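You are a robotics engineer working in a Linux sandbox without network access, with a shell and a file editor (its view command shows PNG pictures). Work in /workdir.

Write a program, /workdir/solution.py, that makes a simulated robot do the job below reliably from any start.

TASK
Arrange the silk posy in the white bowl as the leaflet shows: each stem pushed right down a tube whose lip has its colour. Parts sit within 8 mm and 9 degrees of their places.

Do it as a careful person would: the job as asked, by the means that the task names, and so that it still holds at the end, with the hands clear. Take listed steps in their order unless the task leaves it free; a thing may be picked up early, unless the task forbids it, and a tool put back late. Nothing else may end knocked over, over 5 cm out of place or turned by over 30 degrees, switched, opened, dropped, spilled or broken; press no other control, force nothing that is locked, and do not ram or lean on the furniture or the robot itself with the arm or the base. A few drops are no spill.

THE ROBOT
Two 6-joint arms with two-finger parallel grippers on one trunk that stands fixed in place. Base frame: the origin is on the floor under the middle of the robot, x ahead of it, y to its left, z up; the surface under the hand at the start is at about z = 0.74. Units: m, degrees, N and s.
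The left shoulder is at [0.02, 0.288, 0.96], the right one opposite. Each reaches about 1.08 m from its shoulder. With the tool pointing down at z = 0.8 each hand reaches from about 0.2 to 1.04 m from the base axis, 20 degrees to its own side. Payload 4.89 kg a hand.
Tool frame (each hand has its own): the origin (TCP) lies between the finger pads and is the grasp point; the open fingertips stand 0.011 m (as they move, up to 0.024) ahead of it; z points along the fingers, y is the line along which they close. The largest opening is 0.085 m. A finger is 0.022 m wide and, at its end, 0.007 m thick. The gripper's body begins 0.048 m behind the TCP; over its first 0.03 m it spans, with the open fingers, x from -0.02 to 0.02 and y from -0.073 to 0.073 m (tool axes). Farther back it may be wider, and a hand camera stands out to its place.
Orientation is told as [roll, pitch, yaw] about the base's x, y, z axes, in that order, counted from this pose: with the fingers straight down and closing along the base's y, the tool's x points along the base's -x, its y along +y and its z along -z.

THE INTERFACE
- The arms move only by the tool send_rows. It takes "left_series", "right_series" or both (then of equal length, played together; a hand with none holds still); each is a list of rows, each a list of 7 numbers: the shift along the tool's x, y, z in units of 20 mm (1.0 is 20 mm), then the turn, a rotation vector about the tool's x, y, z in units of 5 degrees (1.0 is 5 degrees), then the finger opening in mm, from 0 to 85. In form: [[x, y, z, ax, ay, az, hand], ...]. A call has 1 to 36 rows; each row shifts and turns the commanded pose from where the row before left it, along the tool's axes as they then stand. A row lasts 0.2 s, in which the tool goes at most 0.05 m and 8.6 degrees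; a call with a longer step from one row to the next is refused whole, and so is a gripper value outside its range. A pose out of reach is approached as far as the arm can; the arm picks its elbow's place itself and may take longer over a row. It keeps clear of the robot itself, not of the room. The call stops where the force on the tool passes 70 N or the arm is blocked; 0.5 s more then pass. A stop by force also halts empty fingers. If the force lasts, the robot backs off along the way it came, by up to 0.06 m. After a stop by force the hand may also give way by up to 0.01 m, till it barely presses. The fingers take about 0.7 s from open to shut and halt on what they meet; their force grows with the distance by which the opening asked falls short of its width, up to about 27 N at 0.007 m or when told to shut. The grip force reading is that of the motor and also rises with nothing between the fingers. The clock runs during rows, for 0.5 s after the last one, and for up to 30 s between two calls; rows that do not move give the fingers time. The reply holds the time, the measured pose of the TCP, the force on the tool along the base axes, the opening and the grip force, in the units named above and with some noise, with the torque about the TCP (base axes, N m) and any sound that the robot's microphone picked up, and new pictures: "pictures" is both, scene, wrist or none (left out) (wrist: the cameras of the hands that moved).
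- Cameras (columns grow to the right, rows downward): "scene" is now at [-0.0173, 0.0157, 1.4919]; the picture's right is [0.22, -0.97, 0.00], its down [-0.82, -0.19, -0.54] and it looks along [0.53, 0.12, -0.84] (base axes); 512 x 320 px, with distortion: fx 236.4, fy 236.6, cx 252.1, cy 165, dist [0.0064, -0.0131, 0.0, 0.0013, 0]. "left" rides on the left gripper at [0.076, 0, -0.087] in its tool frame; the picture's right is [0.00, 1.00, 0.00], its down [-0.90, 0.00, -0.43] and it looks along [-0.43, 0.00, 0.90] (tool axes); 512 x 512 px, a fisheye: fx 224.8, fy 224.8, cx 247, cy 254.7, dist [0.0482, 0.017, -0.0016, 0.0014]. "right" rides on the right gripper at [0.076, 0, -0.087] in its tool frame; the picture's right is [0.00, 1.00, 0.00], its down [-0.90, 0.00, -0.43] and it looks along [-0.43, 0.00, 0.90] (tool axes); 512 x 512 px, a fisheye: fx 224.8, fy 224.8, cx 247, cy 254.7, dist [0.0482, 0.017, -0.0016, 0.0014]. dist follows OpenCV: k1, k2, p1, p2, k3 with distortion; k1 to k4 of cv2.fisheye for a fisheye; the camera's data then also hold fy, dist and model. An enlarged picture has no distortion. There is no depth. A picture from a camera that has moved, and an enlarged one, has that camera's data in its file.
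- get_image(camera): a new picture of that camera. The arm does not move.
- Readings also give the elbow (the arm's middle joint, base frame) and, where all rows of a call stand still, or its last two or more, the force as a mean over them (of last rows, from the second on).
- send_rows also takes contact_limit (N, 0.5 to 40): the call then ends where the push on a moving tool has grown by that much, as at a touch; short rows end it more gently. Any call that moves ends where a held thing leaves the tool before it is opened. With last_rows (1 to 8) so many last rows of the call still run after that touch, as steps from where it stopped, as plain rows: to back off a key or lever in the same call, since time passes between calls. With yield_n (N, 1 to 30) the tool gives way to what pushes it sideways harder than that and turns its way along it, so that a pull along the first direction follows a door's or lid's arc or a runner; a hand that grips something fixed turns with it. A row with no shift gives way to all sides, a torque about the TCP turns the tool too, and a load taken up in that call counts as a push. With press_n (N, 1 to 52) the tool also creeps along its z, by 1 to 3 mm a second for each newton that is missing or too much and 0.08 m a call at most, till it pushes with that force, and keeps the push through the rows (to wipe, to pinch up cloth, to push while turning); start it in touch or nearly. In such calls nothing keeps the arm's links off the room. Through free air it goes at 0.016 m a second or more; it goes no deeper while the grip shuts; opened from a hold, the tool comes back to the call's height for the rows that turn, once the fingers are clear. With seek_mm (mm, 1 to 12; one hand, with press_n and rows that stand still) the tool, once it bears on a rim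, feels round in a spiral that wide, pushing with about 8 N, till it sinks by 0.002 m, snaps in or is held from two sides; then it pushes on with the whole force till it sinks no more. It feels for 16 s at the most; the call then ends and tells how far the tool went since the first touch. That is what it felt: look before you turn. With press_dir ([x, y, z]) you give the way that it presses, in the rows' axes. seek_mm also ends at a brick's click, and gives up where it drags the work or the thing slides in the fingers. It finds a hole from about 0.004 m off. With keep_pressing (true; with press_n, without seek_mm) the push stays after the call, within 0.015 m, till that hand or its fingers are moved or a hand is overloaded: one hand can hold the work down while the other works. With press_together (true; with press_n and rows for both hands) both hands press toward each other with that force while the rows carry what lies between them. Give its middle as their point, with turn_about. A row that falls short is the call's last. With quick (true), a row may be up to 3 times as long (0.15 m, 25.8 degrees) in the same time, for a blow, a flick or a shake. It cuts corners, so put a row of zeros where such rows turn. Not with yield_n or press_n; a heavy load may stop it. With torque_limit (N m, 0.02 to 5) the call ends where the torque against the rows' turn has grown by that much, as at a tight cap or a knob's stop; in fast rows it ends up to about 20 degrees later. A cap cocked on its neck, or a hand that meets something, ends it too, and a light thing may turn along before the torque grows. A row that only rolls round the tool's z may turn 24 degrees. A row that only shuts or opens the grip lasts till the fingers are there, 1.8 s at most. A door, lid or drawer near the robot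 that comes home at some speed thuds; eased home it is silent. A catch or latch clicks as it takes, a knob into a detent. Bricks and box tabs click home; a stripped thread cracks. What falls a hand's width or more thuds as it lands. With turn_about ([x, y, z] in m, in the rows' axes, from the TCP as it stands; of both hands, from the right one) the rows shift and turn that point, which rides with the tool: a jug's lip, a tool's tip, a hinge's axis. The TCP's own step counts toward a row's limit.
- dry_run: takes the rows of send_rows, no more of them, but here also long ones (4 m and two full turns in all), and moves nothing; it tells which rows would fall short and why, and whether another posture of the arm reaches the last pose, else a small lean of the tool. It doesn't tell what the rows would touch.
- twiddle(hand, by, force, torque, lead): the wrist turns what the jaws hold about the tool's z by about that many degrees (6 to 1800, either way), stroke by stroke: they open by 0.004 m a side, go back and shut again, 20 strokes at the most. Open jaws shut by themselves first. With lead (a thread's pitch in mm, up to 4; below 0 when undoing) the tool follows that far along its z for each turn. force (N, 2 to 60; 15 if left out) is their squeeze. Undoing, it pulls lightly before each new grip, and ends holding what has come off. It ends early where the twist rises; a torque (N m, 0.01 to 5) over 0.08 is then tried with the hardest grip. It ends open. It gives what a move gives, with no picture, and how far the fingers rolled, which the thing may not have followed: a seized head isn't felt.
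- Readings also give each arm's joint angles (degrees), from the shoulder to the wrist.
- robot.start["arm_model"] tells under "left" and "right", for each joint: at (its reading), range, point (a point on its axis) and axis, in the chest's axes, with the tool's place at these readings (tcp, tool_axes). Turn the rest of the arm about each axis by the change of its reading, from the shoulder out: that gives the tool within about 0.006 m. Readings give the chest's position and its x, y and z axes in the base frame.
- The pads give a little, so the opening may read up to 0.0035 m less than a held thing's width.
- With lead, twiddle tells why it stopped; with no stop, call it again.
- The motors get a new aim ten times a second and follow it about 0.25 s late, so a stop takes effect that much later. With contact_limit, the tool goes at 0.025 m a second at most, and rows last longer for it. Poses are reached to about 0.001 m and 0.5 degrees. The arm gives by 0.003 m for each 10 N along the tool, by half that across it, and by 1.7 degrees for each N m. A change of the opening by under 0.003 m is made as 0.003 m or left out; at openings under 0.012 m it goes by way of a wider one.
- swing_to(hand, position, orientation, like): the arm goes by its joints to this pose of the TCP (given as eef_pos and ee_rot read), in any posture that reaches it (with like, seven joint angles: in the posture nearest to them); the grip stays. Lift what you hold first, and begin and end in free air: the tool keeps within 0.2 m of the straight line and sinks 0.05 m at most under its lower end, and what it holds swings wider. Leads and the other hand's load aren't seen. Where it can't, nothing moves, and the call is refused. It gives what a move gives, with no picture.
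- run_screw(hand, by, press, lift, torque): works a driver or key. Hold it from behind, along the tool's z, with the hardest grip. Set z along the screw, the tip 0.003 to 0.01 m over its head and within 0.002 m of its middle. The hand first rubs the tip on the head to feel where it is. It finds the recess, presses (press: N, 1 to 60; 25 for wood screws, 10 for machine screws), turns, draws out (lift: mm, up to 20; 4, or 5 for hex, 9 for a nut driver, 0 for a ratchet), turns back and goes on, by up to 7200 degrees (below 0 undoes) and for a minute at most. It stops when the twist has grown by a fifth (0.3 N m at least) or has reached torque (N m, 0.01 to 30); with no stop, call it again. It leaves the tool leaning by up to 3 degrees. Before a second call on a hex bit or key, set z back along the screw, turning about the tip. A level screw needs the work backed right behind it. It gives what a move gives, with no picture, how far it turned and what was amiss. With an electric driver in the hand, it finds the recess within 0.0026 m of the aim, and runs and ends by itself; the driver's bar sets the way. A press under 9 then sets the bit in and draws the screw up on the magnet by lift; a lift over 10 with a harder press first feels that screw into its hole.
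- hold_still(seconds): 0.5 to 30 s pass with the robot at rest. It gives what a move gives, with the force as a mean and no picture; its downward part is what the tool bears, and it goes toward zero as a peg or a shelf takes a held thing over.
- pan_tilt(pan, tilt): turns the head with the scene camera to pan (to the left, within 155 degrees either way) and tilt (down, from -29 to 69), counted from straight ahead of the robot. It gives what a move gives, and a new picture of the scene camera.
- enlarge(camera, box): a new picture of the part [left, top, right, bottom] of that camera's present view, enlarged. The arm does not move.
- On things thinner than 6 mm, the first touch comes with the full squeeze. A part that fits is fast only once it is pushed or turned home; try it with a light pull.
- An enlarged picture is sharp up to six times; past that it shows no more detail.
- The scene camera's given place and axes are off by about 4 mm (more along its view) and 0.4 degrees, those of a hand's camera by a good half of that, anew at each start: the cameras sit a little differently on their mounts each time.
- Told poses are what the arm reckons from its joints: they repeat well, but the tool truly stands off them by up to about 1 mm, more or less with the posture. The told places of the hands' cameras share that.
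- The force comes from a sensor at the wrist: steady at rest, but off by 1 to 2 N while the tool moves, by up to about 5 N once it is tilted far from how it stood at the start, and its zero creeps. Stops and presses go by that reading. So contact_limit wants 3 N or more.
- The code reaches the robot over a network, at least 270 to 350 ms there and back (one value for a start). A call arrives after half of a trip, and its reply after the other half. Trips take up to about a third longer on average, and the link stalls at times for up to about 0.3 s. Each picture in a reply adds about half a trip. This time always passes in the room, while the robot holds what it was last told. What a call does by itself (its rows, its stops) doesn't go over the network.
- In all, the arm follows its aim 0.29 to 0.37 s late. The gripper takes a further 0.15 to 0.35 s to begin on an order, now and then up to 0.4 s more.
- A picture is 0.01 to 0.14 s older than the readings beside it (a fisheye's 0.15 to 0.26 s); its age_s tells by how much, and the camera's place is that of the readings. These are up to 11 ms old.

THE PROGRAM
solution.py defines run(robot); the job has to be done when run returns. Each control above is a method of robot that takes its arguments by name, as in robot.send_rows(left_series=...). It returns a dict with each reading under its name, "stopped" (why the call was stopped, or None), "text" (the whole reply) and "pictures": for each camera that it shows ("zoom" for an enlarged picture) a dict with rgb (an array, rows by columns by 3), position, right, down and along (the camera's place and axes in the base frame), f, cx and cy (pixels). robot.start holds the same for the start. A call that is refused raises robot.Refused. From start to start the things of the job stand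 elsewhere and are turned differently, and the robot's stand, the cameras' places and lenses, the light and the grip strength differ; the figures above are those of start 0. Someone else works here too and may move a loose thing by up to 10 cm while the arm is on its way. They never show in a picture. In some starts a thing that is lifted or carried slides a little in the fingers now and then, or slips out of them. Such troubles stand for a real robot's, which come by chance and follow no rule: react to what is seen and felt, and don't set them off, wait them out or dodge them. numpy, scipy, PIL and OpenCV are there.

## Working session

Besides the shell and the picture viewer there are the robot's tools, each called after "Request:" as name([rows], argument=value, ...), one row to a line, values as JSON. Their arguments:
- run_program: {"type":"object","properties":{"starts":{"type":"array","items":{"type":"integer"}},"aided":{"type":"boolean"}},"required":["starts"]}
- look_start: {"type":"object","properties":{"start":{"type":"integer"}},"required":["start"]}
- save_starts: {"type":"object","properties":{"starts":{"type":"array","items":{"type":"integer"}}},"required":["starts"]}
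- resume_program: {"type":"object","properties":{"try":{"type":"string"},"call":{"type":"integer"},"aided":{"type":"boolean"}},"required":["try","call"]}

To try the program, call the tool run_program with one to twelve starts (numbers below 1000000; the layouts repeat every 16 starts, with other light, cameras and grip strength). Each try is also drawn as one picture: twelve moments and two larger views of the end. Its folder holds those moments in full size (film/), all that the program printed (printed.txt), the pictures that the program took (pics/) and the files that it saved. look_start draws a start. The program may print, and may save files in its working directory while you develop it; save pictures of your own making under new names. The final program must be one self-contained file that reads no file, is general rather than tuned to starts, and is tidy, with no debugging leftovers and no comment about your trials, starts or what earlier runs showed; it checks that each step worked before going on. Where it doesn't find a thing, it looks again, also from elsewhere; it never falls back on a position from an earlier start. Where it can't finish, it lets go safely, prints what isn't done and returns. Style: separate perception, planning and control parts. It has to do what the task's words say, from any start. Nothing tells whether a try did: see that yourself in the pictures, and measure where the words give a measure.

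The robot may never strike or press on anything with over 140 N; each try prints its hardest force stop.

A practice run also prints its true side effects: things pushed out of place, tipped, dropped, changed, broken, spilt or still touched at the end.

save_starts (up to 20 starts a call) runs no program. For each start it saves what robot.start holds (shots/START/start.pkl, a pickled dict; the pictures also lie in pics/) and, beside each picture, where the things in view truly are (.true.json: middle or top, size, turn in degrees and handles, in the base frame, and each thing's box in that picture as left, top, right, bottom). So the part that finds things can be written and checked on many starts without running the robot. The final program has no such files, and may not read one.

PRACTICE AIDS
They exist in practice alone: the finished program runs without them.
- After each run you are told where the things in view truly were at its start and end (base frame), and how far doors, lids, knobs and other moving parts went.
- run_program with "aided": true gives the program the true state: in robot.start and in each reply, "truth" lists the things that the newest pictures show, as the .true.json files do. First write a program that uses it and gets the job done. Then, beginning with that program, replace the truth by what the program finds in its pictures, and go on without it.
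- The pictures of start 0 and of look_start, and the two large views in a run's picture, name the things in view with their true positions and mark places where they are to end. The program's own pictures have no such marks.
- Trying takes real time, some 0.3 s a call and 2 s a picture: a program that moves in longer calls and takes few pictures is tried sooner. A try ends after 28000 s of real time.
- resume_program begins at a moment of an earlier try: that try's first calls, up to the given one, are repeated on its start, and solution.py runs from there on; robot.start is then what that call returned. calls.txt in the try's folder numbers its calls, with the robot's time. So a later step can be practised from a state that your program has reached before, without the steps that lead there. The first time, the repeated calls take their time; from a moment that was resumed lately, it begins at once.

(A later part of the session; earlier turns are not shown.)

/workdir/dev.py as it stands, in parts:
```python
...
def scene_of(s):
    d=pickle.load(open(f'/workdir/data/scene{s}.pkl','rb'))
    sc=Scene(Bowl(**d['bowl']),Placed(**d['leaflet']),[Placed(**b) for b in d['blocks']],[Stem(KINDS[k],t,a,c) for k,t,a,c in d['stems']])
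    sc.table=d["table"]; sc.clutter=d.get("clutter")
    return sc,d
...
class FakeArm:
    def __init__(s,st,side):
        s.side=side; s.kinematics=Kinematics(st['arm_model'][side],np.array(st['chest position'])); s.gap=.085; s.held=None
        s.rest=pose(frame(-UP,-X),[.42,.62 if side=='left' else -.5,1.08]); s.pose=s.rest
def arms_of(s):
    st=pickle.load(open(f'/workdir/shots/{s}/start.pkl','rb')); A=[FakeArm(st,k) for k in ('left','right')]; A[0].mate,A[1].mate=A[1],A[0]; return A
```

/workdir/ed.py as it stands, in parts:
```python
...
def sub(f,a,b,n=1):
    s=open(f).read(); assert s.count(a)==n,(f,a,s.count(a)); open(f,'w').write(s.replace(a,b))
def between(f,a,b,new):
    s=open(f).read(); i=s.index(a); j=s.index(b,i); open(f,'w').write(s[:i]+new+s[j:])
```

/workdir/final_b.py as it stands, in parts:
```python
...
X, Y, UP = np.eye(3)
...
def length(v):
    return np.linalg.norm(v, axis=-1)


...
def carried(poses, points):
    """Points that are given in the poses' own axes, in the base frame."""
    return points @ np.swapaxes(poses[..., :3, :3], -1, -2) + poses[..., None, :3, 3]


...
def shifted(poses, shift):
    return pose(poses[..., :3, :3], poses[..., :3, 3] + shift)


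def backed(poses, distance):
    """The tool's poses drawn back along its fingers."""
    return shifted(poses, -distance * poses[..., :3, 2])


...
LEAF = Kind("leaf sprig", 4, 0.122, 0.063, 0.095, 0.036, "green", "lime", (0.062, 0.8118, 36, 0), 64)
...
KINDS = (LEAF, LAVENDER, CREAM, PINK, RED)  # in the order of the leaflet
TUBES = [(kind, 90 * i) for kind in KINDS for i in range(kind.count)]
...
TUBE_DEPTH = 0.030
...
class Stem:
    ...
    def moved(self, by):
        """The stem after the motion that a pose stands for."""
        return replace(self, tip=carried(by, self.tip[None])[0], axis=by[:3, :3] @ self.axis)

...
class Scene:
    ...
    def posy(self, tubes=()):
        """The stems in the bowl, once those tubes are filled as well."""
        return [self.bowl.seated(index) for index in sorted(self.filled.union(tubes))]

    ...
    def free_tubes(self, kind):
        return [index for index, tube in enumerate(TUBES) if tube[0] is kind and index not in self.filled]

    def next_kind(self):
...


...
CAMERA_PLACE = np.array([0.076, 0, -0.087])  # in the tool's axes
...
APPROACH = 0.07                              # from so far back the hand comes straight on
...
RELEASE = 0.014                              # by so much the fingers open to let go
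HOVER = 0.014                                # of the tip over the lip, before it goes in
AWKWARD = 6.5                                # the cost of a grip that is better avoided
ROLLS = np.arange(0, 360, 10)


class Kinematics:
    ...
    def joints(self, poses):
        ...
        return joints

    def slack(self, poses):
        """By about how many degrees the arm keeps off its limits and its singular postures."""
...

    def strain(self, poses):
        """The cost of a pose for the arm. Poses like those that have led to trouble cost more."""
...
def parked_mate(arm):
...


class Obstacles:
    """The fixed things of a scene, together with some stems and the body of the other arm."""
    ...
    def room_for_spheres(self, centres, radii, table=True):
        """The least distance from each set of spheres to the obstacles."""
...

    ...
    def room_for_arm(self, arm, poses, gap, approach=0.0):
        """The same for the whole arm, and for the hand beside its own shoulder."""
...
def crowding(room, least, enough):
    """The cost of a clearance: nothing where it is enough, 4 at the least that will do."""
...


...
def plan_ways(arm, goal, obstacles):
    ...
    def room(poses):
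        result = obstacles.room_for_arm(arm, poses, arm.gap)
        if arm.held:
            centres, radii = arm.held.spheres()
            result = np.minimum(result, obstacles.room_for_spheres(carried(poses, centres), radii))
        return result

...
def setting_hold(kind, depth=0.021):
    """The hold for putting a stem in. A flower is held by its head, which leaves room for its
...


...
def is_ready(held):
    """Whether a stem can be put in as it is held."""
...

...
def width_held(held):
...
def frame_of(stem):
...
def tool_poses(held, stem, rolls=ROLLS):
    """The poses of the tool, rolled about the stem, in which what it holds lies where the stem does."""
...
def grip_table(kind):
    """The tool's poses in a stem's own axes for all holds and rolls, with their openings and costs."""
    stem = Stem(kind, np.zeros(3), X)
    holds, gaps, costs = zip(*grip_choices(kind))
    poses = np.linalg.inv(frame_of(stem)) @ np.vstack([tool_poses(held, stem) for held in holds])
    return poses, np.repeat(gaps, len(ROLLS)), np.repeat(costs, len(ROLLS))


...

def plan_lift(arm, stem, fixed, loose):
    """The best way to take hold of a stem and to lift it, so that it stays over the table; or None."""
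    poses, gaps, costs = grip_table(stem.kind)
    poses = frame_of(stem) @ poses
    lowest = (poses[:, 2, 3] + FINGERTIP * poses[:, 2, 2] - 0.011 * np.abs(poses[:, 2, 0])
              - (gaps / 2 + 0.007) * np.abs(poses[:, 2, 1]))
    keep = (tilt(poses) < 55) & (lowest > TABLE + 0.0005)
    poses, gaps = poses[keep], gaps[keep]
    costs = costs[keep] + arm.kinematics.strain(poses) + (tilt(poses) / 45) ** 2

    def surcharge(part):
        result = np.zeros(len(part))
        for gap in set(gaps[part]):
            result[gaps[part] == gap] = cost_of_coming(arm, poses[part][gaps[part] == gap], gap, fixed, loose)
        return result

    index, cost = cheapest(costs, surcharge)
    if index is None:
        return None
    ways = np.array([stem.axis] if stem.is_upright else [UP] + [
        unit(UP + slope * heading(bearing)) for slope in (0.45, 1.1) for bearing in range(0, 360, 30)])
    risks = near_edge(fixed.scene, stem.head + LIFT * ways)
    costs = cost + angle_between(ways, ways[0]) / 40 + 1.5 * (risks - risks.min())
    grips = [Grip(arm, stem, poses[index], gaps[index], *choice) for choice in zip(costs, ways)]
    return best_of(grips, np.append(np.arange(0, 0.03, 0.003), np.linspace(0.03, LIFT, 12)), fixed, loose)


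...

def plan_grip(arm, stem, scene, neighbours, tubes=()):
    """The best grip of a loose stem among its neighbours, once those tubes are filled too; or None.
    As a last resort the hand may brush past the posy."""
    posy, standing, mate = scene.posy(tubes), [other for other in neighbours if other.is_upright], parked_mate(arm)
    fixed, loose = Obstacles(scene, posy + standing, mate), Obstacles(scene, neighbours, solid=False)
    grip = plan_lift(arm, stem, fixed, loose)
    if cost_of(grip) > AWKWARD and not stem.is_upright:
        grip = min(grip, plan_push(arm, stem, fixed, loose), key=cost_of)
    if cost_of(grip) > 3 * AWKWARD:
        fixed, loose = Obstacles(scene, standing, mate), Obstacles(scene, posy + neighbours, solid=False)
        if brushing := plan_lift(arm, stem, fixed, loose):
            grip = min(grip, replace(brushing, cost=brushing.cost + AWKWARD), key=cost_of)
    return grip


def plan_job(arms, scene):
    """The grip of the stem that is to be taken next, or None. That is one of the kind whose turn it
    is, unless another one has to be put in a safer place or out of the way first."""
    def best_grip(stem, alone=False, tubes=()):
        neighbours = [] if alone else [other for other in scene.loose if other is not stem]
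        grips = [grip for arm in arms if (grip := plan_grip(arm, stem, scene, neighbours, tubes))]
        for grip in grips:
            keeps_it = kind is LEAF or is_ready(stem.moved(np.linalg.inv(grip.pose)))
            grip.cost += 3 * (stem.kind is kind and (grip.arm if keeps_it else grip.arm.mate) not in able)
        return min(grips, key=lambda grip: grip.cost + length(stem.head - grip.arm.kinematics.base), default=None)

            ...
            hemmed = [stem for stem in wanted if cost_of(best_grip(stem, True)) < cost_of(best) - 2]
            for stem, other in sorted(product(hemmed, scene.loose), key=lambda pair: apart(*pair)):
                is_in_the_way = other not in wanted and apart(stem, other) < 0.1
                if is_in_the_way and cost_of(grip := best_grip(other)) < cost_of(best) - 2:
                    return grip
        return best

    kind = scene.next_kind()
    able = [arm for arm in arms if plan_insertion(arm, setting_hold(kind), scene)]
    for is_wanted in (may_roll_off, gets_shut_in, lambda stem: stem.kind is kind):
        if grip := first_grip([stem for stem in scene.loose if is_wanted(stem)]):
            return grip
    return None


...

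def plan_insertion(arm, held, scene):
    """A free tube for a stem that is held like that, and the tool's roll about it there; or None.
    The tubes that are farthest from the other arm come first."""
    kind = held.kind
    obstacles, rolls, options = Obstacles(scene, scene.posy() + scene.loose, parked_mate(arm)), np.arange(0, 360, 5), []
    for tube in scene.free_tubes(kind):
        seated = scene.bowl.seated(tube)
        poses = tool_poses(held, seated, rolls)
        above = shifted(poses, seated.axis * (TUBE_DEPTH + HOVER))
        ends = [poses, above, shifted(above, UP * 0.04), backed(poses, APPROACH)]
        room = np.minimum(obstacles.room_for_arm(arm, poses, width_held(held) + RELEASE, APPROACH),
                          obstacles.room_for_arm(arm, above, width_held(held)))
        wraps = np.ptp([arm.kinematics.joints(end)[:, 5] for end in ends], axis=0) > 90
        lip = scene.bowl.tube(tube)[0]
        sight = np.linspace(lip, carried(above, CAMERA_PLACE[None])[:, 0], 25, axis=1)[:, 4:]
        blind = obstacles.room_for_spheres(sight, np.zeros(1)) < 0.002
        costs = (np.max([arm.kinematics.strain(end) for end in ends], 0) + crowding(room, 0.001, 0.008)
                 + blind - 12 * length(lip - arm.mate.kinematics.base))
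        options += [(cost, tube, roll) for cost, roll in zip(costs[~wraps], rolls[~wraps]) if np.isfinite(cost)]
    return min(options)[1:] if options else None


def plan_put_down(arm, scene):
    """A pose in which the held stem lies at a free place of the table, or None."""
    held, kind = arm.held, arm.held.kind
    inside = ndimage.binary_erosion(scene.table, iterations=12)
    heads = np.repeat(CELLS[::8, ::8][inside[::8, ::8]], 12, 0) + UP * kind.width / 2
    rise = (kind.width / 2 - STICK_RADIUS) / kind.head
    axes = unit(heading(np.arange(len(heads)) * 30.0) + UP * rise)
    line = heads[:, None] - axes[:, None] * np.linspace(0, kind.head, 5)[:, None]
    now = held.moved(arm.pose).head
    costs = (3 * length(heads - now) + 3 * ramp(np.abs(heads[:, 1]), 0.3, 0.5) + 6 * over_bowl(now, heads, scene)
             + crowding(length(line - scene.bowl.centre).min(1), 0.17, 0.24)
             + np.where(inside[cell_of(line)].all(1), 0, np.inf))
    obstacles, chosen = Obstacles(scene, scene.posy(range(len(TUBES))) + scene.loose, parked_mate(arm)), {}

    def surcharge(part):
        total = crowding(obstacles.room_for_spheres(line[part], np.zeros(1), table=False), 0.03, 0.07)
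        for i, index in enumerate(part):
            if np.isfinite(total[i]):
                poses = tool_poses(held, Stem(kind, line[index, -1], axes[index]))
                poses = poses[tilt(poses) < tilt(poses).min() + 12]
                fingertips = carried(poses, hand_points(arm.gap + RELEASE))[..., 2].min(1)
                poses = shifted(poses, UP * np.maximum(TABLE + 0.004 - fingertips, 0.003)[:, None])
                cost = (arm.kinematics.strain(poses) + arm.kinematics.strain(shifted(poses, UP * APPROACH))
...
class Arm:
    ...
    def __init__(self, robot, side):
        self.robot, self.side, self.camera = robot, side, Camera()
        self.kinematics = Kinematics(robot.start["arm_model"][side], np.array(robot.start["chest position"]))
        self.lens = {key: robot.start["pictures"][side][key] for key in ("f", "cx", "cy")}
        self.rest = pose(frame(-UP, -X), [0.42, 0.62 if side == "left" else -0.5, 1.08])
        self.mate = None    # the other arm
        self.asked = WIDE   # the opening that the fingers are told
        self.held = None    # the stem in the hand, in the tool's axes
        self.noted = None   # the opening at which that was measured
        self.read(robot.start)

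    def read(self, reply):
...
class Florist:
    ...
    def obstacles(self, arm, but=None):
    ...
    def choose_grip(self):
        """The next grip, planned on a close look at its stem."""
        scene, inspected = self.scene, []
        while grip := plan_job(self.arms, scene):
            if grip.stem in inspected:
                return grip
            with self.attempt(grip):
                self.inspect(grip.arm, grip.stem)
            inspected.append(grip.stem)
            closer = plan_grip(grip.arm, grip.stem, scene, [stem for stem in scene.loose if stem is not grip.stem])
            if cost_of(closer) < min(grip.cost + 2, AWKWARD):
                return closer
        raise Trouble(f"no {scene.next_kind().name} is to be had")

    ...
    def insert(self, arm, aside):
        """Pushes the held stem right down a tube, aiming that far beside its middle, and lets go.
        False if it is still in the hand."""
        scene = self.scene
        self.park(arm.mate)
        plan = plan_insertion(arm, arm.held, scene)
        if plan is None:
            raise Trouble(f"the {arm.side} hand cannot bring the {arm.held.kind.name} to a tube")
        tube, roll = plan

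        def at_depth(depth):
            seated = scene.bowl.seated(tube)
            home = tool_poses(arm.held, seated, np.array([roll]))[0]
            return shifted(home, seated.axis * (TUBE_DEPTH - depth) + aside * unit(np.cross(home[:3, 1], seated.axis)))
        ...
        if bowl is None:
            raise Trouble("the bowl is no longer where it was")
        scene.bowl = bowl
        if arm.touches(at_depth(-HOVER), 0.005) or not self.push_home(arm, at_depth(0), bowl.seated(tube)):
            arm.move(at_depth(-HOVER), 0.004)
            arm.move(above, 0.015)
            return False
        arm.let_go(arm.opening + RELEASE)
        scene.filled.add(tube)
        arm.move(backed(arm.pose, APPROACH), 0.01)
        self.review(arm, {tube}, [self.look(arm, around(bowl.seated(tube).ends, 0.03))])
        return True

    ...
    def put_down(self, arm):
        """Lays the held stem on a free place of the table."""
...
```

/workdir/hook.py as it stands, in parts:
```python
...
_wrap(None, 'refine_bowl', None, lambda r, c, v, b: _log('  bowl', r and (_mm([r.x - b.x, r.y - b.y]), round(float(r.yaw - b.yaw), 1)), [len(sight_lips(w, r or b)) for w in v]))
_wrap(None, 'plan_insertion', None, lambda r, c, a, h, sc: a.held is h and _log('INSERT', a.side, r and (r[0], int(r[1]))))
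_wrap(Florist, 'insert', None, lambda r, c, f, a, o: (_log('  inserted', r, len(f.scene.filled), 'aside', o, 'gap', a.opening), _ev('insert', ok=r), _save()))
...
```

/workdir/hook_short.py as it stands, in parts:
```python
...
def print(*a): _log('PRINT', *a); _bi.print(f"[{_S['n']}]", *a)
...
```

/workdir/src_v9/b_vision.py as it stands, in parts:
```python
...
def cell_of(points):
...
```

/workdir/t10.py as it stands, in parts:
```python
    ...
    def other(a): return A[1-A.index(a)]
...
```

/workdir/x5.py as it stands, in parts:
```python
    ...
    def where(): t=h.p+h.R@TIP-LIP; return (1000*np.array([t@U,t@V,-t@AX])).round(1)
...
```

```bash
cd /workdir; cat mock.py; cat t10.py; cat all.sh; nproc; free -g; cat ed.py
```

```text
import dev
from dev import *
class Mock:
    class Refused(Exception): pass
    def __init__(s,n):
        s.start=pickle.load(open(f'/workdir/shots/{n}/start.pkl','rb')); s.rep={k:v for k,v in s.start.items() if k.startswith(('left','right'))}; s.t=0; s.n=0; s.gap={'left':.085,'right':.085}
    def send_rows(s,**k):
        s.n+=1; side='left' if 'left_series' in k else 'right'; rows=np.array(k[side+'_series']); a=s.F.arms[side=='right']; P=a.pose.copy(); stopped=None
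        assert len(rows)<=36 and length(rows[:,:3]).max()*.02<=.05 and length(rows[:,3:6]).max()*5<=8.6 and 0<=rows[0,6]<=85,rows
        for r in rows:
            P=P@pose(Rotation.from_rotvec(r[3:6]*5,degrees=True).as_matrix(),r[:3]*.02); s.t+=.2 if 'contact_limit' not in k else max(.2,length(r[:3])*.02/.025)
            if a.held and 'contact_limit' in k and min(length(a.held.moved(P).tip-s.F.scene.bowl.seated(i).tip) for i in range(17))<.001: stopped='touch'; break
        s.t+=.8; s.rep[side+'_eef_pos']=P[:3,3].round(4); s.rep[side+'_ee_rot']=Rotation.from_matrix(P[:3,:3]@np.diag([-1,1,-1.])).as_euler('xyz',degrees=True).round(1)
        g=rows[0,6]/1000
        if g>0: s.gap[side]=g
        elif not a.held and s.gap[side]>0.005: s.gap[side]=.0044 if s.gap[side]<.021 else s.grip.stem.kind.width
        s.rep[side+'_finger_gap']=s.gap[side]; return dict(s.rep,stopped=stopped,t=s.t)
    def dry_run(s,**k): s.n+=1; s.t+=.3; assert all(0<len(v)<=36 for v in k.values()); return dict(text='every row is in reach')
    def hold_still(s,seconds): s.n+=1; s.t+=1; return dict(s.rep,stopped=None,t=s.t)
    def enlarge(s,camera,box):
        s.n+=1; s.t+=.5; assert 0<=min(box) and max(box)<=512,box
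        a=s.F.arms[camera=='right']; R=a.pose[:3,:3]@CAMERA_AXES
        return dict(pictures=dict(zoom=dict(rgb=np.zeros((512,512,3),np.uint8),position=carried(a.pose,CAMERA_PLACE[None])[0],right=R[:,0],down=R[:,1],along=R[:,2],f=400,cx=256,cy=400)))
def go(n):
    m=Mock(n); F=m.F=Florist(m); sc,d=scene_of(n); t0=time.time(); first=[1]
    def stock():
        F.survey()
        if first: vars(F.scene).update(vars(sc)); F.calibrated=True; first.pop()
    F.take_stock=stock; old=F.reach
    def grip(g): m.grip=g; return old(g)
    F.reach=grip
    dev.measure_stem=lambda v,x,sc:x; dev.measure_held=lambda v,x:x; dev.refine_bowl=lambda v,b:b; dev.colour_cast=lambda p:np.zeros(2); dev.has_shifted=lambda *a:False; dev.is_seated=lambda *a:True
    r=F.arrange(); F.withdraw(); print(n,r,'filled',len(F.scene.filled),'robot t',round(m.t),'calls',m.n,'cpu',round(time.time()-t0))
if __name__=='__main__':
    for n in map(int,sys.argv[1:]): go(n)
from dev import *
import dev
def desc(g):
    h=g.stem.moved(np.linalg.inv(g.pose)); sl=np.degrees(np.arctan2(-h.axis[0],-h.axis[2])); pl=-h.tip[0]/h.axis[0]; d=h.tip[2]+pl*h.axis[2]
    return f'{"H" if is_by_head(h) else "s"} cost {g.cost:.1f} pl {pl*1000:.0f} sl {sl:.0f} d {d*1000:.1f} gap {g.gap*1000:.0f} tilt {tilt(g.pose):.0f} lift {angle_between(g.away,UP):.0f}'
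def sim(s,verbose=False):
    sc,d=scene_of(s); A=arms_of(s); t0=time.time(); worst=0; tl=[]; ex=[]; ed=[]
    def other(a): return A[1-A.index(a)]
    def go(a,goal,tag):
        o=other(a); w=next(plan_ways(a,goal,Obstacles(sc,sc.posy()+sc.loose+([o.held.moved(o.pose)] if o.held else []),body_of(o,o.pose))),None)
        if w is None: pickle.dump((a.side,a.pose,a.gap,a.held and (KINDS.index(a.held.kind),a.held.tip,a.held.axis),goal,sc.filled,[(KINDS.index(x.kind),x.tip,x.axis) for x in sc.loose]),open(f'/tmp/way{s}.pkl','wb'))
        if w is None: print(s,'  NO WAY',tag,a.side,a.pose[:3,3].round(2),goal[:3,3].round(2))
        elif verbose and len(w)>1: print('    way',tag,len(w))
        if a.held and tag in ('meet','down') and w:
            H=np.vstack([carried(a.kinematics.between(p,q,.04),a.held.head[None])[:,0] for p,q in zip([a.pose]+w,w)]); ex.append((length((H-sc.bowl.centre)[:,:2])<.11).mean()); ins=CELL*ndimage.distance_transform_edt(sc.table)[cell_of(H)]; ed.append((ins<.03).mean())
        a.pose=goal
    for n in range(26):
        if not sc.next_kind(): break
        t1=time.time(); g=plan_job(A,sc); worst=max(worst,time.time()-t1)
        if g is None: print(s,'  STUCK',sc.next_kind().name,[x.head.round(3) for x in sc.loose if x.kind is sc.next_kind()]); break
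        if g.pushes: print(s,'PUSH',g.stem.kind.name,g.stem.head.round(3),g.arm.side,round(g.cost,1),g.away.round(2),tilt(g.pose).round()); g.stem.tip=g.stem.tip+(PUSH-.007)*g.away; continue
        a=g.arm; b=other(a); st=g.stem; aside=st.kind is not sc.next_kind() or not is_of_use(st.moved(np.linalg.inv(g.pose)))
        if verbose or g.cost>6: print(s,'aside' if aside else 'take',st.kind.name,st.head.round(3),a.side,desc(g))
        go(b,b.rest,'park'); a.gap=g.gap; go(a,backed(g.pose,APPROACH),'pick')
        a.held=st.moved(np.linalg.inv(g.pose)); sc.loose.remove(st); a.pose=shifted(g.pose,g.away*LIFT); a.gap=st.kind.width if is_by_head(a.held) else .004
        if not aside:
            m=plan_meeting(a,sc)
            if m is None: print(s,'  NO MEETING',desc(g)); aside=True
            else:
                go(a,m[0],'meet'); b.gap=WIDE; go(b,m[1],'view')
                if verbose: print('    meet',a.held.moved(a.pose).head.round(2),tilt(m).round())
                if not is_ready(a.held):
                    t=plan_take(a,sc)
                    if t is None: print(s,'  NO TAKE',desc(g)); aside=True
                    else:
                        b.gap=t.gap; go(b,backed(t.pose,APPROACH),'take'); b.pose=t.pose; b.held=t.stem.moved(np.linalg.inv(t.pose)); b.gap=st.kind.width; a.held=None; a.pose=backed(a.pose,.09); a.gap=WIDE; a,b=b,a
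                go(b,b.rest,'park2')
        if not aside:
            p=plan_insertion(a,a.held,sc)
            if p is None: print(s,'  NO INSERT',a.side,sc.free_tubes(st.kind),desc(g)); aside=True
            else:
                se=sc.bowl.seated(p[0]); P=tool_poses(a.held,se,np.array([p[1]]))[0]; go(a,shifted(P,se.axis*(TUBE_DEPTH+HOVER)+UP*.04),'insert'); tl.append(int(tilt(P)))
                if verbose: print('    insert',a.side,p,tilt(P).round(),Obstacles(sc,sc.posy()+sc.loose).room_for_hand(P,st.kind.width+RELEASE,APPROACH).round(4),a.kinematics.slack(P).round())
                a.pose=backed(P,APPROACH); a.held=None; sc.filled.add(p[0])
        if aside:
            t1=time.time(); P=plan_put_down(a,sc); worst=max(worst,time.time()-t1)
            if P is None: print(s,'  NO PUT DOWN'); break
            go(a,shifted(P,UP*APPROACH),'down'); x=a.held.moved(P); verbose and print(s,'   put at',x.head.round(3),x.tip.round(3),tilt(P).round()); x.tip[2]=TABLE+STICK_RADIUS; sc.loose.append(x); a.held=None; a.pose=backed(P,APPROACH)
    print(s,'filled',len(sc.filled),'time',round(time.time()-t0),'worst',round(worst,1),'over bowl %.2f edge %.2f'%(np.mean(ex),np.mean(ed)),'tilts',*tl)
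if __name__=='__main__':
    for s in map(int,sys.argv[1:]): sim(s,len(sys.argv)==2)
python3 $1 0 1 2 3 4 5 6 7 > o1.txt 2>&1 & python3 $1 8 9 10 11 12 13 14 15 > o2.txt 2>&1; wait; cat o1.txt o2.txt
2
               total        used        free      shared  buff/cache   available
Mem:               3           0           3           0           0           3
Swap:              0           0           0
import re
A,B,C,D=['/workdir/src/'+x for x in ('a_common.py','b_vision.py','c_planning.py','d_control.py')]
def sub(f,a,b,n=1):
    s=open(f).read(); assert s.count(a)==n,(f,a,s.count(a)); open(f,'w').write(s.replace(a,b))
def between(f,a,b,new):
    s=open(f).read(); i=s.index(a); j=s.index(b,i); open(f,'w').write(s[:i]+new+s[j:])
```

View /tmp/ends.png

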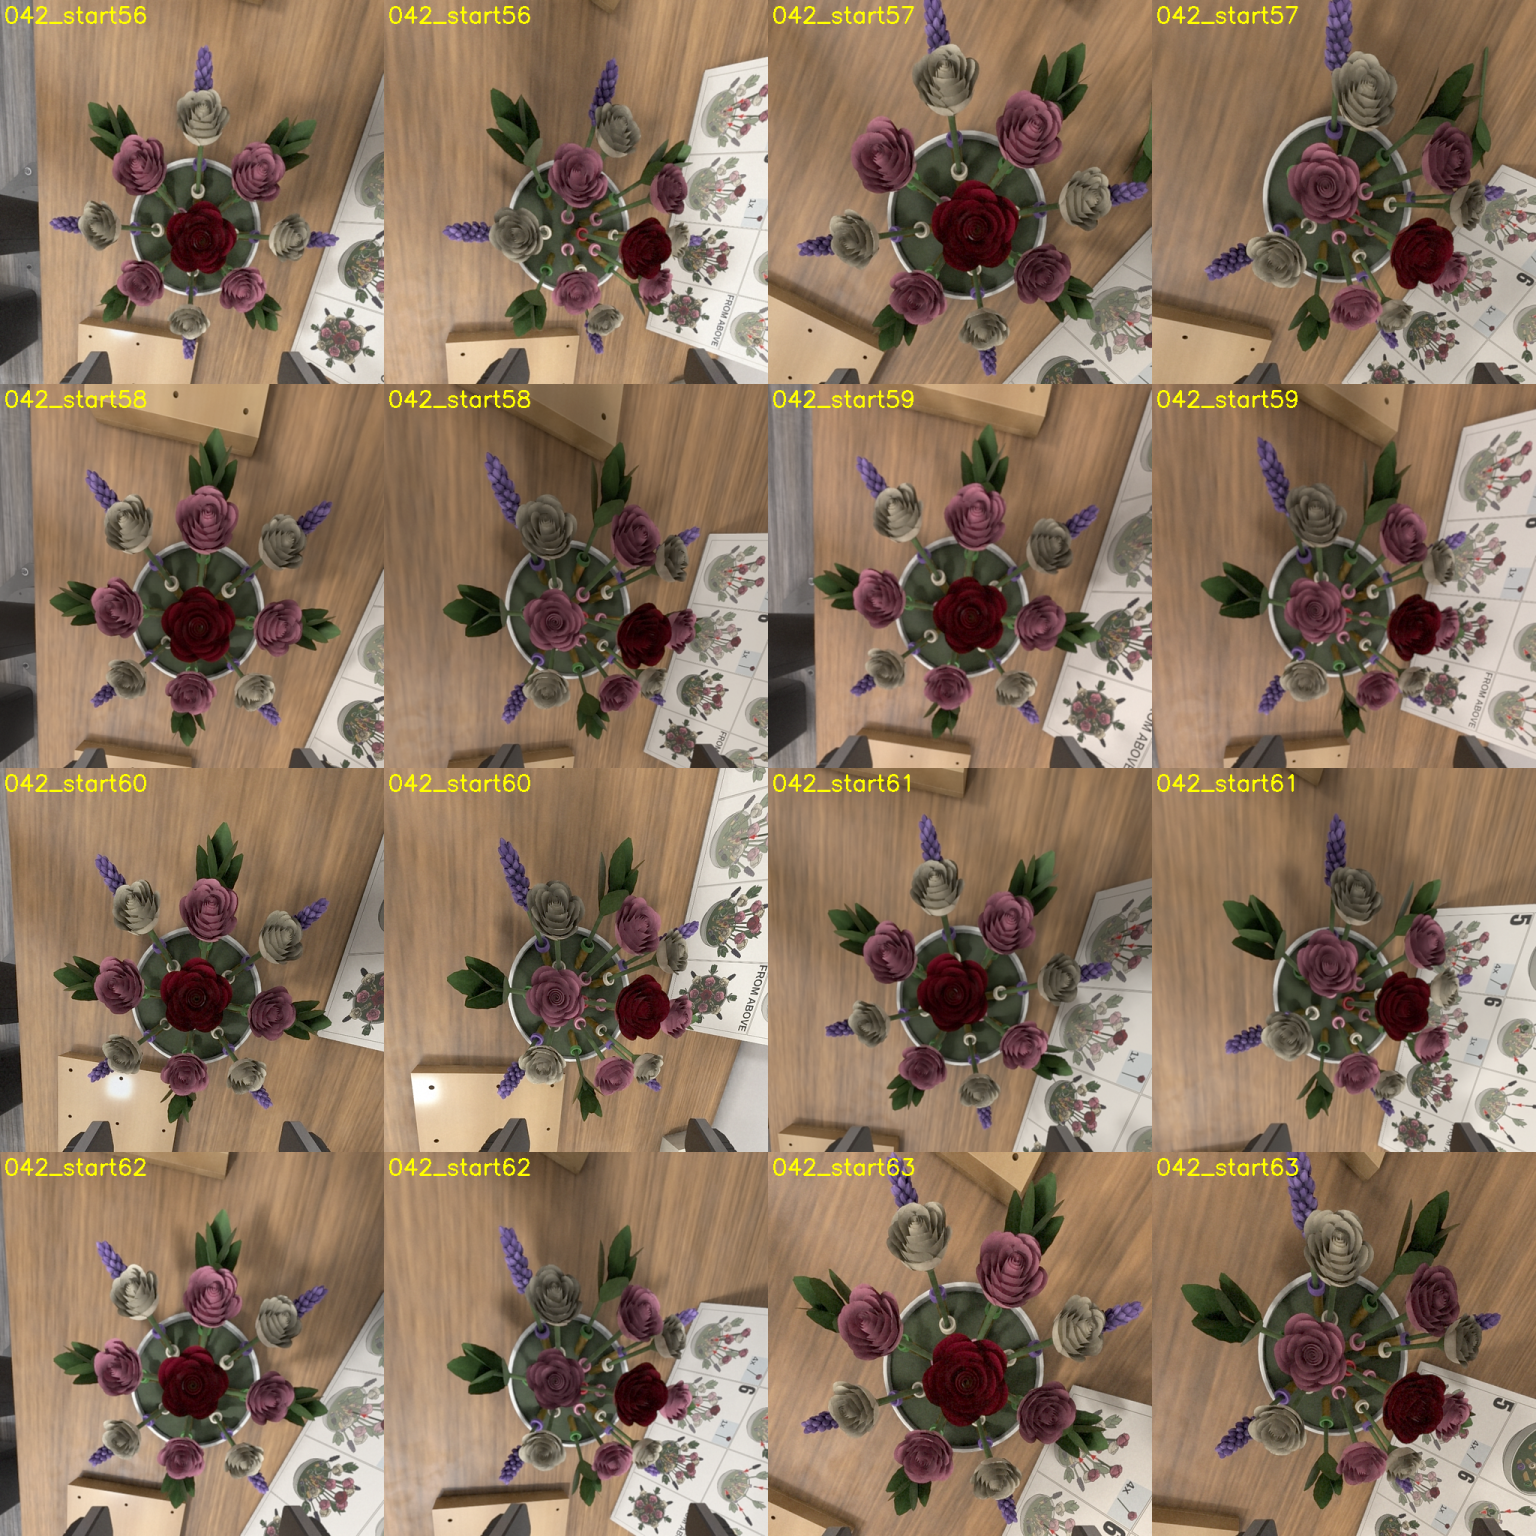

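```bash
cd /workdir; export OMP_NUM_THREADS=1; cat > t45.py <<'E'
from dev import *
def diag(sc,arm,held,tube):
    rolls=np.arange(0,360,5); obstacles=Obstacles(sc, sc.posy(), parked_mate(arm))
    seated = sc.bowl.seated(tube)
    poses = tool_poses(held, seated, rolls)
    above = shifted(poses, seated.axis * (TUBE_DEPTH + HOVER))
    ends = [poses, above, shifted(above, UP * 0.04), backed(poses, APPROACH)]
    room = np.minimum(obstacles.room_for_arm(arm, poses, width_held(held) + RELEASE, APPROACH), obstacles.room_for_arm(arm, above, width_held(held)))
    wraps = np.ptp([arm.kinematics.joints(end)[:, 5] for end in ends], axis=0) > 90
    sl=np.min([arm.kinematics.slack(e) for e in ends],0)
    ok=(room>=.001)&~wraps
    return sl[ok].max() if ok.any() else -99, room[(sl>0)&~wraps].max(initial=-.099)*1000
for s in map(int,sys.argv[1:]):
    sc,d=scene_of(s); A=arms_of(s%16); out=[]
    for tube,(kind,_) in enumerate(TUBES):
        sc.filled={i for i,t in enumerate(TUBES) if KINDS.index(t[0])<=KINDS.index(kind)}-{tube}
        r=[diag(sc,a,setting_hold(kind),tube) for a in A]
        if min(x[0] for x in r)<8 or min(x[1] for x in r)<3: out.append(f'{tube}:'+'/'.join(f'{x[0]:.0f}({x[1]:.0f})' for x in r))
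    print(s,np.round(list(vars(sc.bowl).values()),3),*out)
E
time bash all.sh t45.py; python3 t45.py 57 55
```

```text
0 [ 0.503  0.174 -0.049] 2:1(6)/35(6)
1 [0.518 0.149 2.035] 2:6(6)/33(6)
2 [ 0.552  0.174 -0.075] 2:1(6)/34(6) 4:60(35)/-14(-99)
3 [ 0.579  0.108 23.98 ] 2:33(6)/4(6)
4 [  0.596   0.117 -42.125] 3:43(6)/7(6)
5 [ 0.553  0.173 -0.006] 2:1(6)/34(6) 4:60(35)/-14(-99)
6 [ 0.536  0.134 11.726]
7 [0.57  0.148 9.339] 4:62(35)/0(17)
8 [  0.569   0.075 -37.849] 2:7(6)/46(6)
9 [ 0.565  0.154 -6.069] 2:-2(-99)/36(6) 4:62(31)/0(17)
10 [0.571 0.142 3.448] 2:8(6)/29(6) 4:62(35)/2(20)
11 [ 0.503  0.174 -0.214] 2:1(6)/35(6)
12 [ 0.551  0.076 -0.126]
13 [  0.59    0.112 -23.703] 2:-2(0)/42(6)
14 [ 0.56   0.099 -0.368]
15 [0.584 0.217 3.446] 2:0(3)/33(6) 4:61(31)/-14(-99) 8:60(18)/-14(-99)
57 [ 0.565  0.153 -5.89 ] 2:-2(-0)/36(6) 4:62(34)/1(17)
55 [0.569 0.149 9.358] 4:62(35)/-0(-99)
real	0m15.687s
user	0m29.572s
sys	0m0.545s
```

```bash
cd /workdir; export OMP_NUM_THREADS=1; grep -n "def ramp" -A4 src/b_vision.py; cat > e12.py <<'E'
from ed import *
between(C,'def plan_insertion(','def plan_put_down(','''def cost_of_setting(arm, held, tube, scene):
    """The cost of putting a stem that is held like that into a tube, for each of the tool's rolls about it."""
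    obstacles, seated = Obstacles(scene, scene.posy() + scene.loose, parked_mate(arm)), scene.bowl.seated(tube)
    poses = tool_poses(held, seated, FINE_ROLLS)
    above = shifted(poses, seated.axis * (TUBE_DEPTH + HOVER))
    ends = np.array([poses, above, shifted(above, UP * 0.04), backed(poses, APPROACH)])
    room = np.minimum(obstacles.room_for_arm(arm, poses, width_held(held) + RELEASE, APPROACH),
                      obstacles.room_for_arm(arm, above, width_held(held)))
    wraps = np.ptp(arm.kinematics.joints(ends)[..., 5], axis=0) > 90
    sight = np.linspace(scene.bowl.tube(tube)[0], carried(above, CAMERA_PLACE[None])[:, 0], 25, axis=1)[:, 4:]
    blind = obstacles.room_for_spheres(sight, np.zeros(1)) < 0.002
    return (arm.kinematics.strain(ends).max(0) + crowding(arm.kinematics.slack(ends).min(0), 0, 6)
            + crowding(room, 0.001, 0.008) + blind + np.where(wraps, np.inf, 0))


def difficulty(arm, tube, scene):
    """How hard it will be for the arm to fill a tube."""
    return min(cost_of_setting(arm, setting_hold(TUBES[tube][0]), tube, scene).min(), AWKWARD)


def plan_setter(arms, scene):
    """The arm that had better put the next stem in, or None if one will do as well as the other."""
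    tubes = scene.free_tubes(scene.next_kind())
    costs = [min(difficulty(arm, tube, scene) for tube in tubes) + 2.5 * arm.setbacks for arm in arms]
    return arms[np.argmin(costs)] if np.ptp(costs) > 1.8 else None


def plan_insertion(arm, scene):
    """A free tube for the stem in the hand, and the tool's roll about it there; or None.
    The tubes that the other arm finds hardest, and that are farthest from it, come first."""
    options = []
    for tube in scene.free_tubes(arm.held.kind):
        urgency = difficulty(arm.mate, tube, scene) + 12 * length(scene.bowl.tube(tube)[0] - arm.mate.kinematics.base)
        costs = cost_of_setting(arm, arm.held, tube, scene) - urgency
        options += [(cost, tube, roll) for cost, roll in zip(costs, FINE_ROLLS) if np.isfinite(cost)]
    return min(options)[1:] if options else None


''')
sub(C,'ROLLS = np.arange(0, 360, 10)\n','ROLLS, FINE_ROLLS = np.arange(0, 360, 10), np.arange(0, 360, 5)\n')
sub(C,'''    """A pose in which the held stem lies at a free place of the table, or None."""
''','''    """A pose in which the held stem lies at a free place of the table, or None. That place is within
    easy reach of the other arm, if that one had better put the stem in."""
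''')
sub(C,'''             + np.where(inside[cell_of(line)].all(1), 0, np.inf))
''','''             + np.where(inside[cell_of(line)].all(1), 0, np.inf))
    if kind is scene.next_kind() and plan_setter((arm, arm.mate), scene) is arm.mate:
        costs += 20 * np.maximum(length(heads - arm.mate.kinematics.base) - 0.7, 0)
''')
sub(C,'''    """The tool's poses in a stem's own axes for all holds and rolls, with their openings and costs."""
''','''    """The tool's poses in a stem's own axes for all holds and rolls, with their openings and costs,
    and whether the stem has to change hands before it goes in."""
''')
sub(C,'''    return poses, np.repeat(gaps, len(ROLLS)), np.repeat(costs, len(ROLLS))
''','''    changes_hands = [kind is not LEAF and not is_ready(held) for held in holds]
    return poses, *(np.repeat(each, len(ROLLS)) for each in (gaps, costs, changes_hands))
''')
sub(C,'''def plan_lift(arm, stem, fixed, loose):
    """The best way to take hold of a stem and to lift it, so that it stays over the table; or None."""
    poses, gaps, costs = grip_table(stem.kind)
    poses = frame_of(stem) @ poses
''','''def plan_lift(arm, stem, fixed, loose, setter):
    """The best way to take hold of a stem and to lift it, so that it stays over the table; or None.
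    Holds with which the stem ends up in the setter's hand are preferred."""
    poses, gaps, costs, changes_hands = grip_table(stem.kind)
    if setter and stem.kind is fixed.scene.next_kind():
        costs = costs + 3 * (changes_hands == (arm is setter))
    poses = frame_of(stem) @ poses
''')
sub(C,'def plan_grip(arm, stem, scene, neighbours, tubes=()):','def plan_grip(arm, stem, scene, neighbours, setter, tubes=()):')
sub(C,'plan_lift(arm, stem, fixed, loose)\n','plan_lift(arm, stem, fixed, loose, setter)\n')
sub(C,'plan_lift(arm, stem, fixed, loose):\n','plan_lift(arm, stem, fixed, loose, setter):\n')
sub(C,'def plan_job(arms, scene):','def plan_job(arms, scene, setter):')
sub(C,'''plan_grip(arm, stem, scene, neighbours, tubes))]
        for grip in grips:
            keeps_it = kind is LEAF or is_ready(stem.moved(np.linalg.inv(grip.pose)))
            grip.cost += 3 * (stem.kind is kind and (grip.arm if keeps_it else grip.arm.mate) not in able)
''','''plan_grip(arm, stem, scene, neighbours, setter, tubes))]
''')
sub(C,'''    able = [arm for arm in arms if plan_insertion(arm, setting_hold(kind), scene)]
''','')
sub(D,'''        scene, inspected = self.scene, []
        while grip := plan_job(self.arms, scene):
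''','''        scene, setter, inspected = self.scene, plan_setter(self.arms, self.scene), []
        while grip := plan_job(self.arms, scene, setter):
''')
sub(D,'''            closer = plan_grip(grip.arm, grip.stem, scene, [stem for stem in scene.loose if stem is not grip.stem])
''','''            neighbours = [stem for stem in scene.loose if stem is not grip.stem]
            closer = plan_grip(grip.arm, grip.stem, scene, neighbours, setter)
''')
sub(D,'plan_insertion(arm, arm.held, scene)','plan_insertion(arm, scene)')
sub(D,'''        scene.filled.add(tube)
''','''        scene.filled.add(tube)
        arm.setbacks = arm.mate.setbacks = 0
''')
sub(D,'''            if arm.held:
                self.put_down(arm)
''','''            if arm.held:
                arm.setbacks += 1
                self.put_down(arm)
''')
sub(D,'''        self.read(robot.start)
''','''        self.setbacks = 0   # how often it has had to lay a stem down again, since the last one went in
        self.read(robot.start)
''')
E
python3 e12.py
sed -i 's/s.gap=.085; s.held=None/s.gap=.085; s.held=None; s.setbacks=0/' dev.py
sed -i 's/g=plan_job(A,sc)/se_=plan_setter(A,sc); se_ and print(s,"  setter",se_.side,sc.free_tubes(sc.next_kind())); g=plan_job(A,sc,se_)/; s/plan_insertion(a,a.held,sc)/plan_insertion(a,sc)/; s/; aside=True\n            else:\n                se=/XX/' t10.py
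sed -i "s/lambda r, c, a, h, sc: a.held is h and _log('INSERT'/lambda r, c, a, sc: _log('INSERT'/" hook.py
cat > t46.py <<'E'
from dev import *
for s in map(int,sys.argv[1:]):
    sc,d=scene_of(s); A=arms_of(s%16); out=[]; sc.loose=[]; t0=time.time()
    for tube,(kind,_) in enumerate(TUBES):
        sc.filled={i for i,t in enumerate(TUBES) if KINDS.index(t[0])<=KINDS.index(kind)}-{tube}
        out.append('/'.join(f'{difficulty(a,tube,sc):.1f}' for a in A))
    print(s,*out,round(time.time()-t0,1))
E
bash all.sh t46.py
```

```text
10:def ramp(x, zero, one):
11-    return np.clip((x - zero) / (one - zero), 0, 1)
12-
13-
14-@dataclass
0 0.7/0.7 0.7/0.7 4.0/0.7 0.7/0.7 0.0/0.0 0.0/0.0 0.0/0.3 0.0/0.0 0.0/0.0 0.0/0.0 0.0/0.1 0.0/0.0 0.1/0.1 0.1/0.1 0.1/0.1 0.1/0.1 0.5/0.5 2.2
1 0.7/0.7 0.7/0.7 1.3/0.7 0.7/0.7 0.0/0.0 0.0/0.0 0.0/0.2 0.0/0.0 0.0/0.0 0.0/0.0 0.0/0.1 0.0/0.0 0.1/0.1 0.1/0.1 0.1/0.1 0.1/0.1 1.0/1.0 2.1
2 0.7/0.7 0.7/0.7 4.5/0.7 0.7/0.7 0.0/6.5 0.0/0.0 0.0/0.2 0.0/0.0 0.0/0.0 0.0/0.0 0.0/0.1 0.0/0.0 0.1/0.1 0.1/0.1 0.1/0.1 0.1/0.1 0.5/0.5 2.2
3 0.7/0.7 0.7/0.7 0.7/2.3 0.7/0.7 0.0/0.0 0.3/0.0 0.0/0.0 0.0/0.0 0.0/0.0 0.1/0.0 0.0/0.0 0.0/0.0 0.1/0.1 0.1/0.1 0.1/0.1 0.1/0.1 0.8/0.8 2.4
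4 0.7/0.7 0.7/0.7 0.8/0.7 0.7/1.3 0.0/0.0 0.0/0.0 0.0/0.0 0.0/0.0 0.0/0.0 0.0/0.0 0.0/0.0 0.0/0.0 0.1/0.1 0.1/0.1 0.1/0.1 0.1/0.1 1.1/1.1 2.2
5 0.7/0.7 0.7/0.7 4.4/0.7 0.7/0.7 0.0/6.5 0.0/0.0 0.0/0.2 0.0/0.0 0.0/0.0 0.0/0.0 0.0/0.1 0.0/0.0 0.1/0.1 0.1/0.1 0.1/0.1 0.1/0.1 0.5/0.5 2.3
6 0.7/0.7 0.7/0.7 0.7/0.8 0.7/0.7 0.0/0.0 0.0/0.0 0.0/0.0 0.0/0.0 0.0/0.0 0.0/0.0 0.0/0.0 0.0/0.0 0.1/0.1 0.1/0.1 0.1/0.1 0.1/0.1 0.9/0.9 2.2
7 0.7/0.7 0.7/0.7 0.8/0.7 0.7/0.7 0.0/4.8 0.0/0.0 0.0/0.0 0.0/0.0 0.0/0.0 0.0/0.0 0.0/0.0 0.0/0.0 0.1/0.1 0.1/0.1 0.1/0.1 0.1/0.1 0.7/0.7 2.5
8 0.7/0.7 0.7/0.7 1.2/0.7 0.7/1.0 0.0/0.0 0.0/0.0 0.0/0.0 0.0/0.0 0.0/0.0 0.0/0.0 0.0/0.0 0.0/0.0 0.1/0.1 0.1/0.1 0.1/0.1 0.1/0.1 1.1/1.1 2.0
9 0.7/0.7 0.7/0.7 6.5/0.7 0.7/0.7 0.0/4.5 0.0/0.0 0.0/0.3 0.0/0.0 0.0/0.0 0.0/0.0 0.0/0.1 0.0/0.0 0.1/0.1 0.1/0.1 0.1/0.1 0.1/0.1 0.8/0.8 2.1
10 0.7/0.7 0.7/0.7 1.1/0.7 0.7/0.7 0.0/2.1 0.0/0.0 0.0/0.1 0.0/0.0 0.0/0.0 0.0/0.0 0.0/0.0 0.0/0.0 0.1/0.1 0.1/0.1 0.1/0.1 0.1/0.1 0.9/0.9 2.1
11 0.7/0.7 0.7/0.7 4.1/0.7 0.7/0.7 0.0/0.0 0.0/0.0 0.0/0.3 0.0/0.0 0.0/0.0 0.0/0.0 0.0/0.1 0.0/0.0 0.1/0.1 0.1/0.1 0.1/0.1 0.1/0.1 0.6/0.6 2.3
12 0.7/0.7 0.7/0.7 0.9/0.7 0.7/0.7 0.0/0.0 0.0/0.0 0.0/0.1 0.0/0.0 0.0/0.0 0.0/0.0 0.0/0.0 0.0/0.0 0.1/0.1 0.1/0.1 0.1/0.1 0.1/0.1 0.5/0.5 2.1
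13 0.7/0.7 0.7/0.7 6.5/0.7 0.7/0.7 0.0/0.0 0.0/0.0 0.0/0.0 0.0/0.0 0.0/0.0 0.0/0.0 0.0/0.0 0.0/0.0 0.1/0.1 0.1/0.1 0.1/0.1 0.1/0.1 0.8/0.8 2.1
14 0.7/0.7 0.7/0.7 1.1/0.7 0.7/0.7 0.0/0.0 0.0/0.0 0.0/0.1 0.0/0.0 0.0/0.0 0.0/0.0 0.0/0.0 0.0/0.0 0.1/0.1 0.1/0.1 0.1/0.1 0.1/0.1 0.6/0.6 2.3
15 0.7/0.7 0.7/0.7 6.5/0.7 0.7/0.7 0.0/6.5 0.0/0.0 0.0/0.1 0.0/0.0 0.0/6.5 0.0/0.0 0.0/0.1 0.0/0.0 0.1/0.1 0.1/0.1 0.1/0.1 0.1/0.1 0.9/0.9 2.5
```

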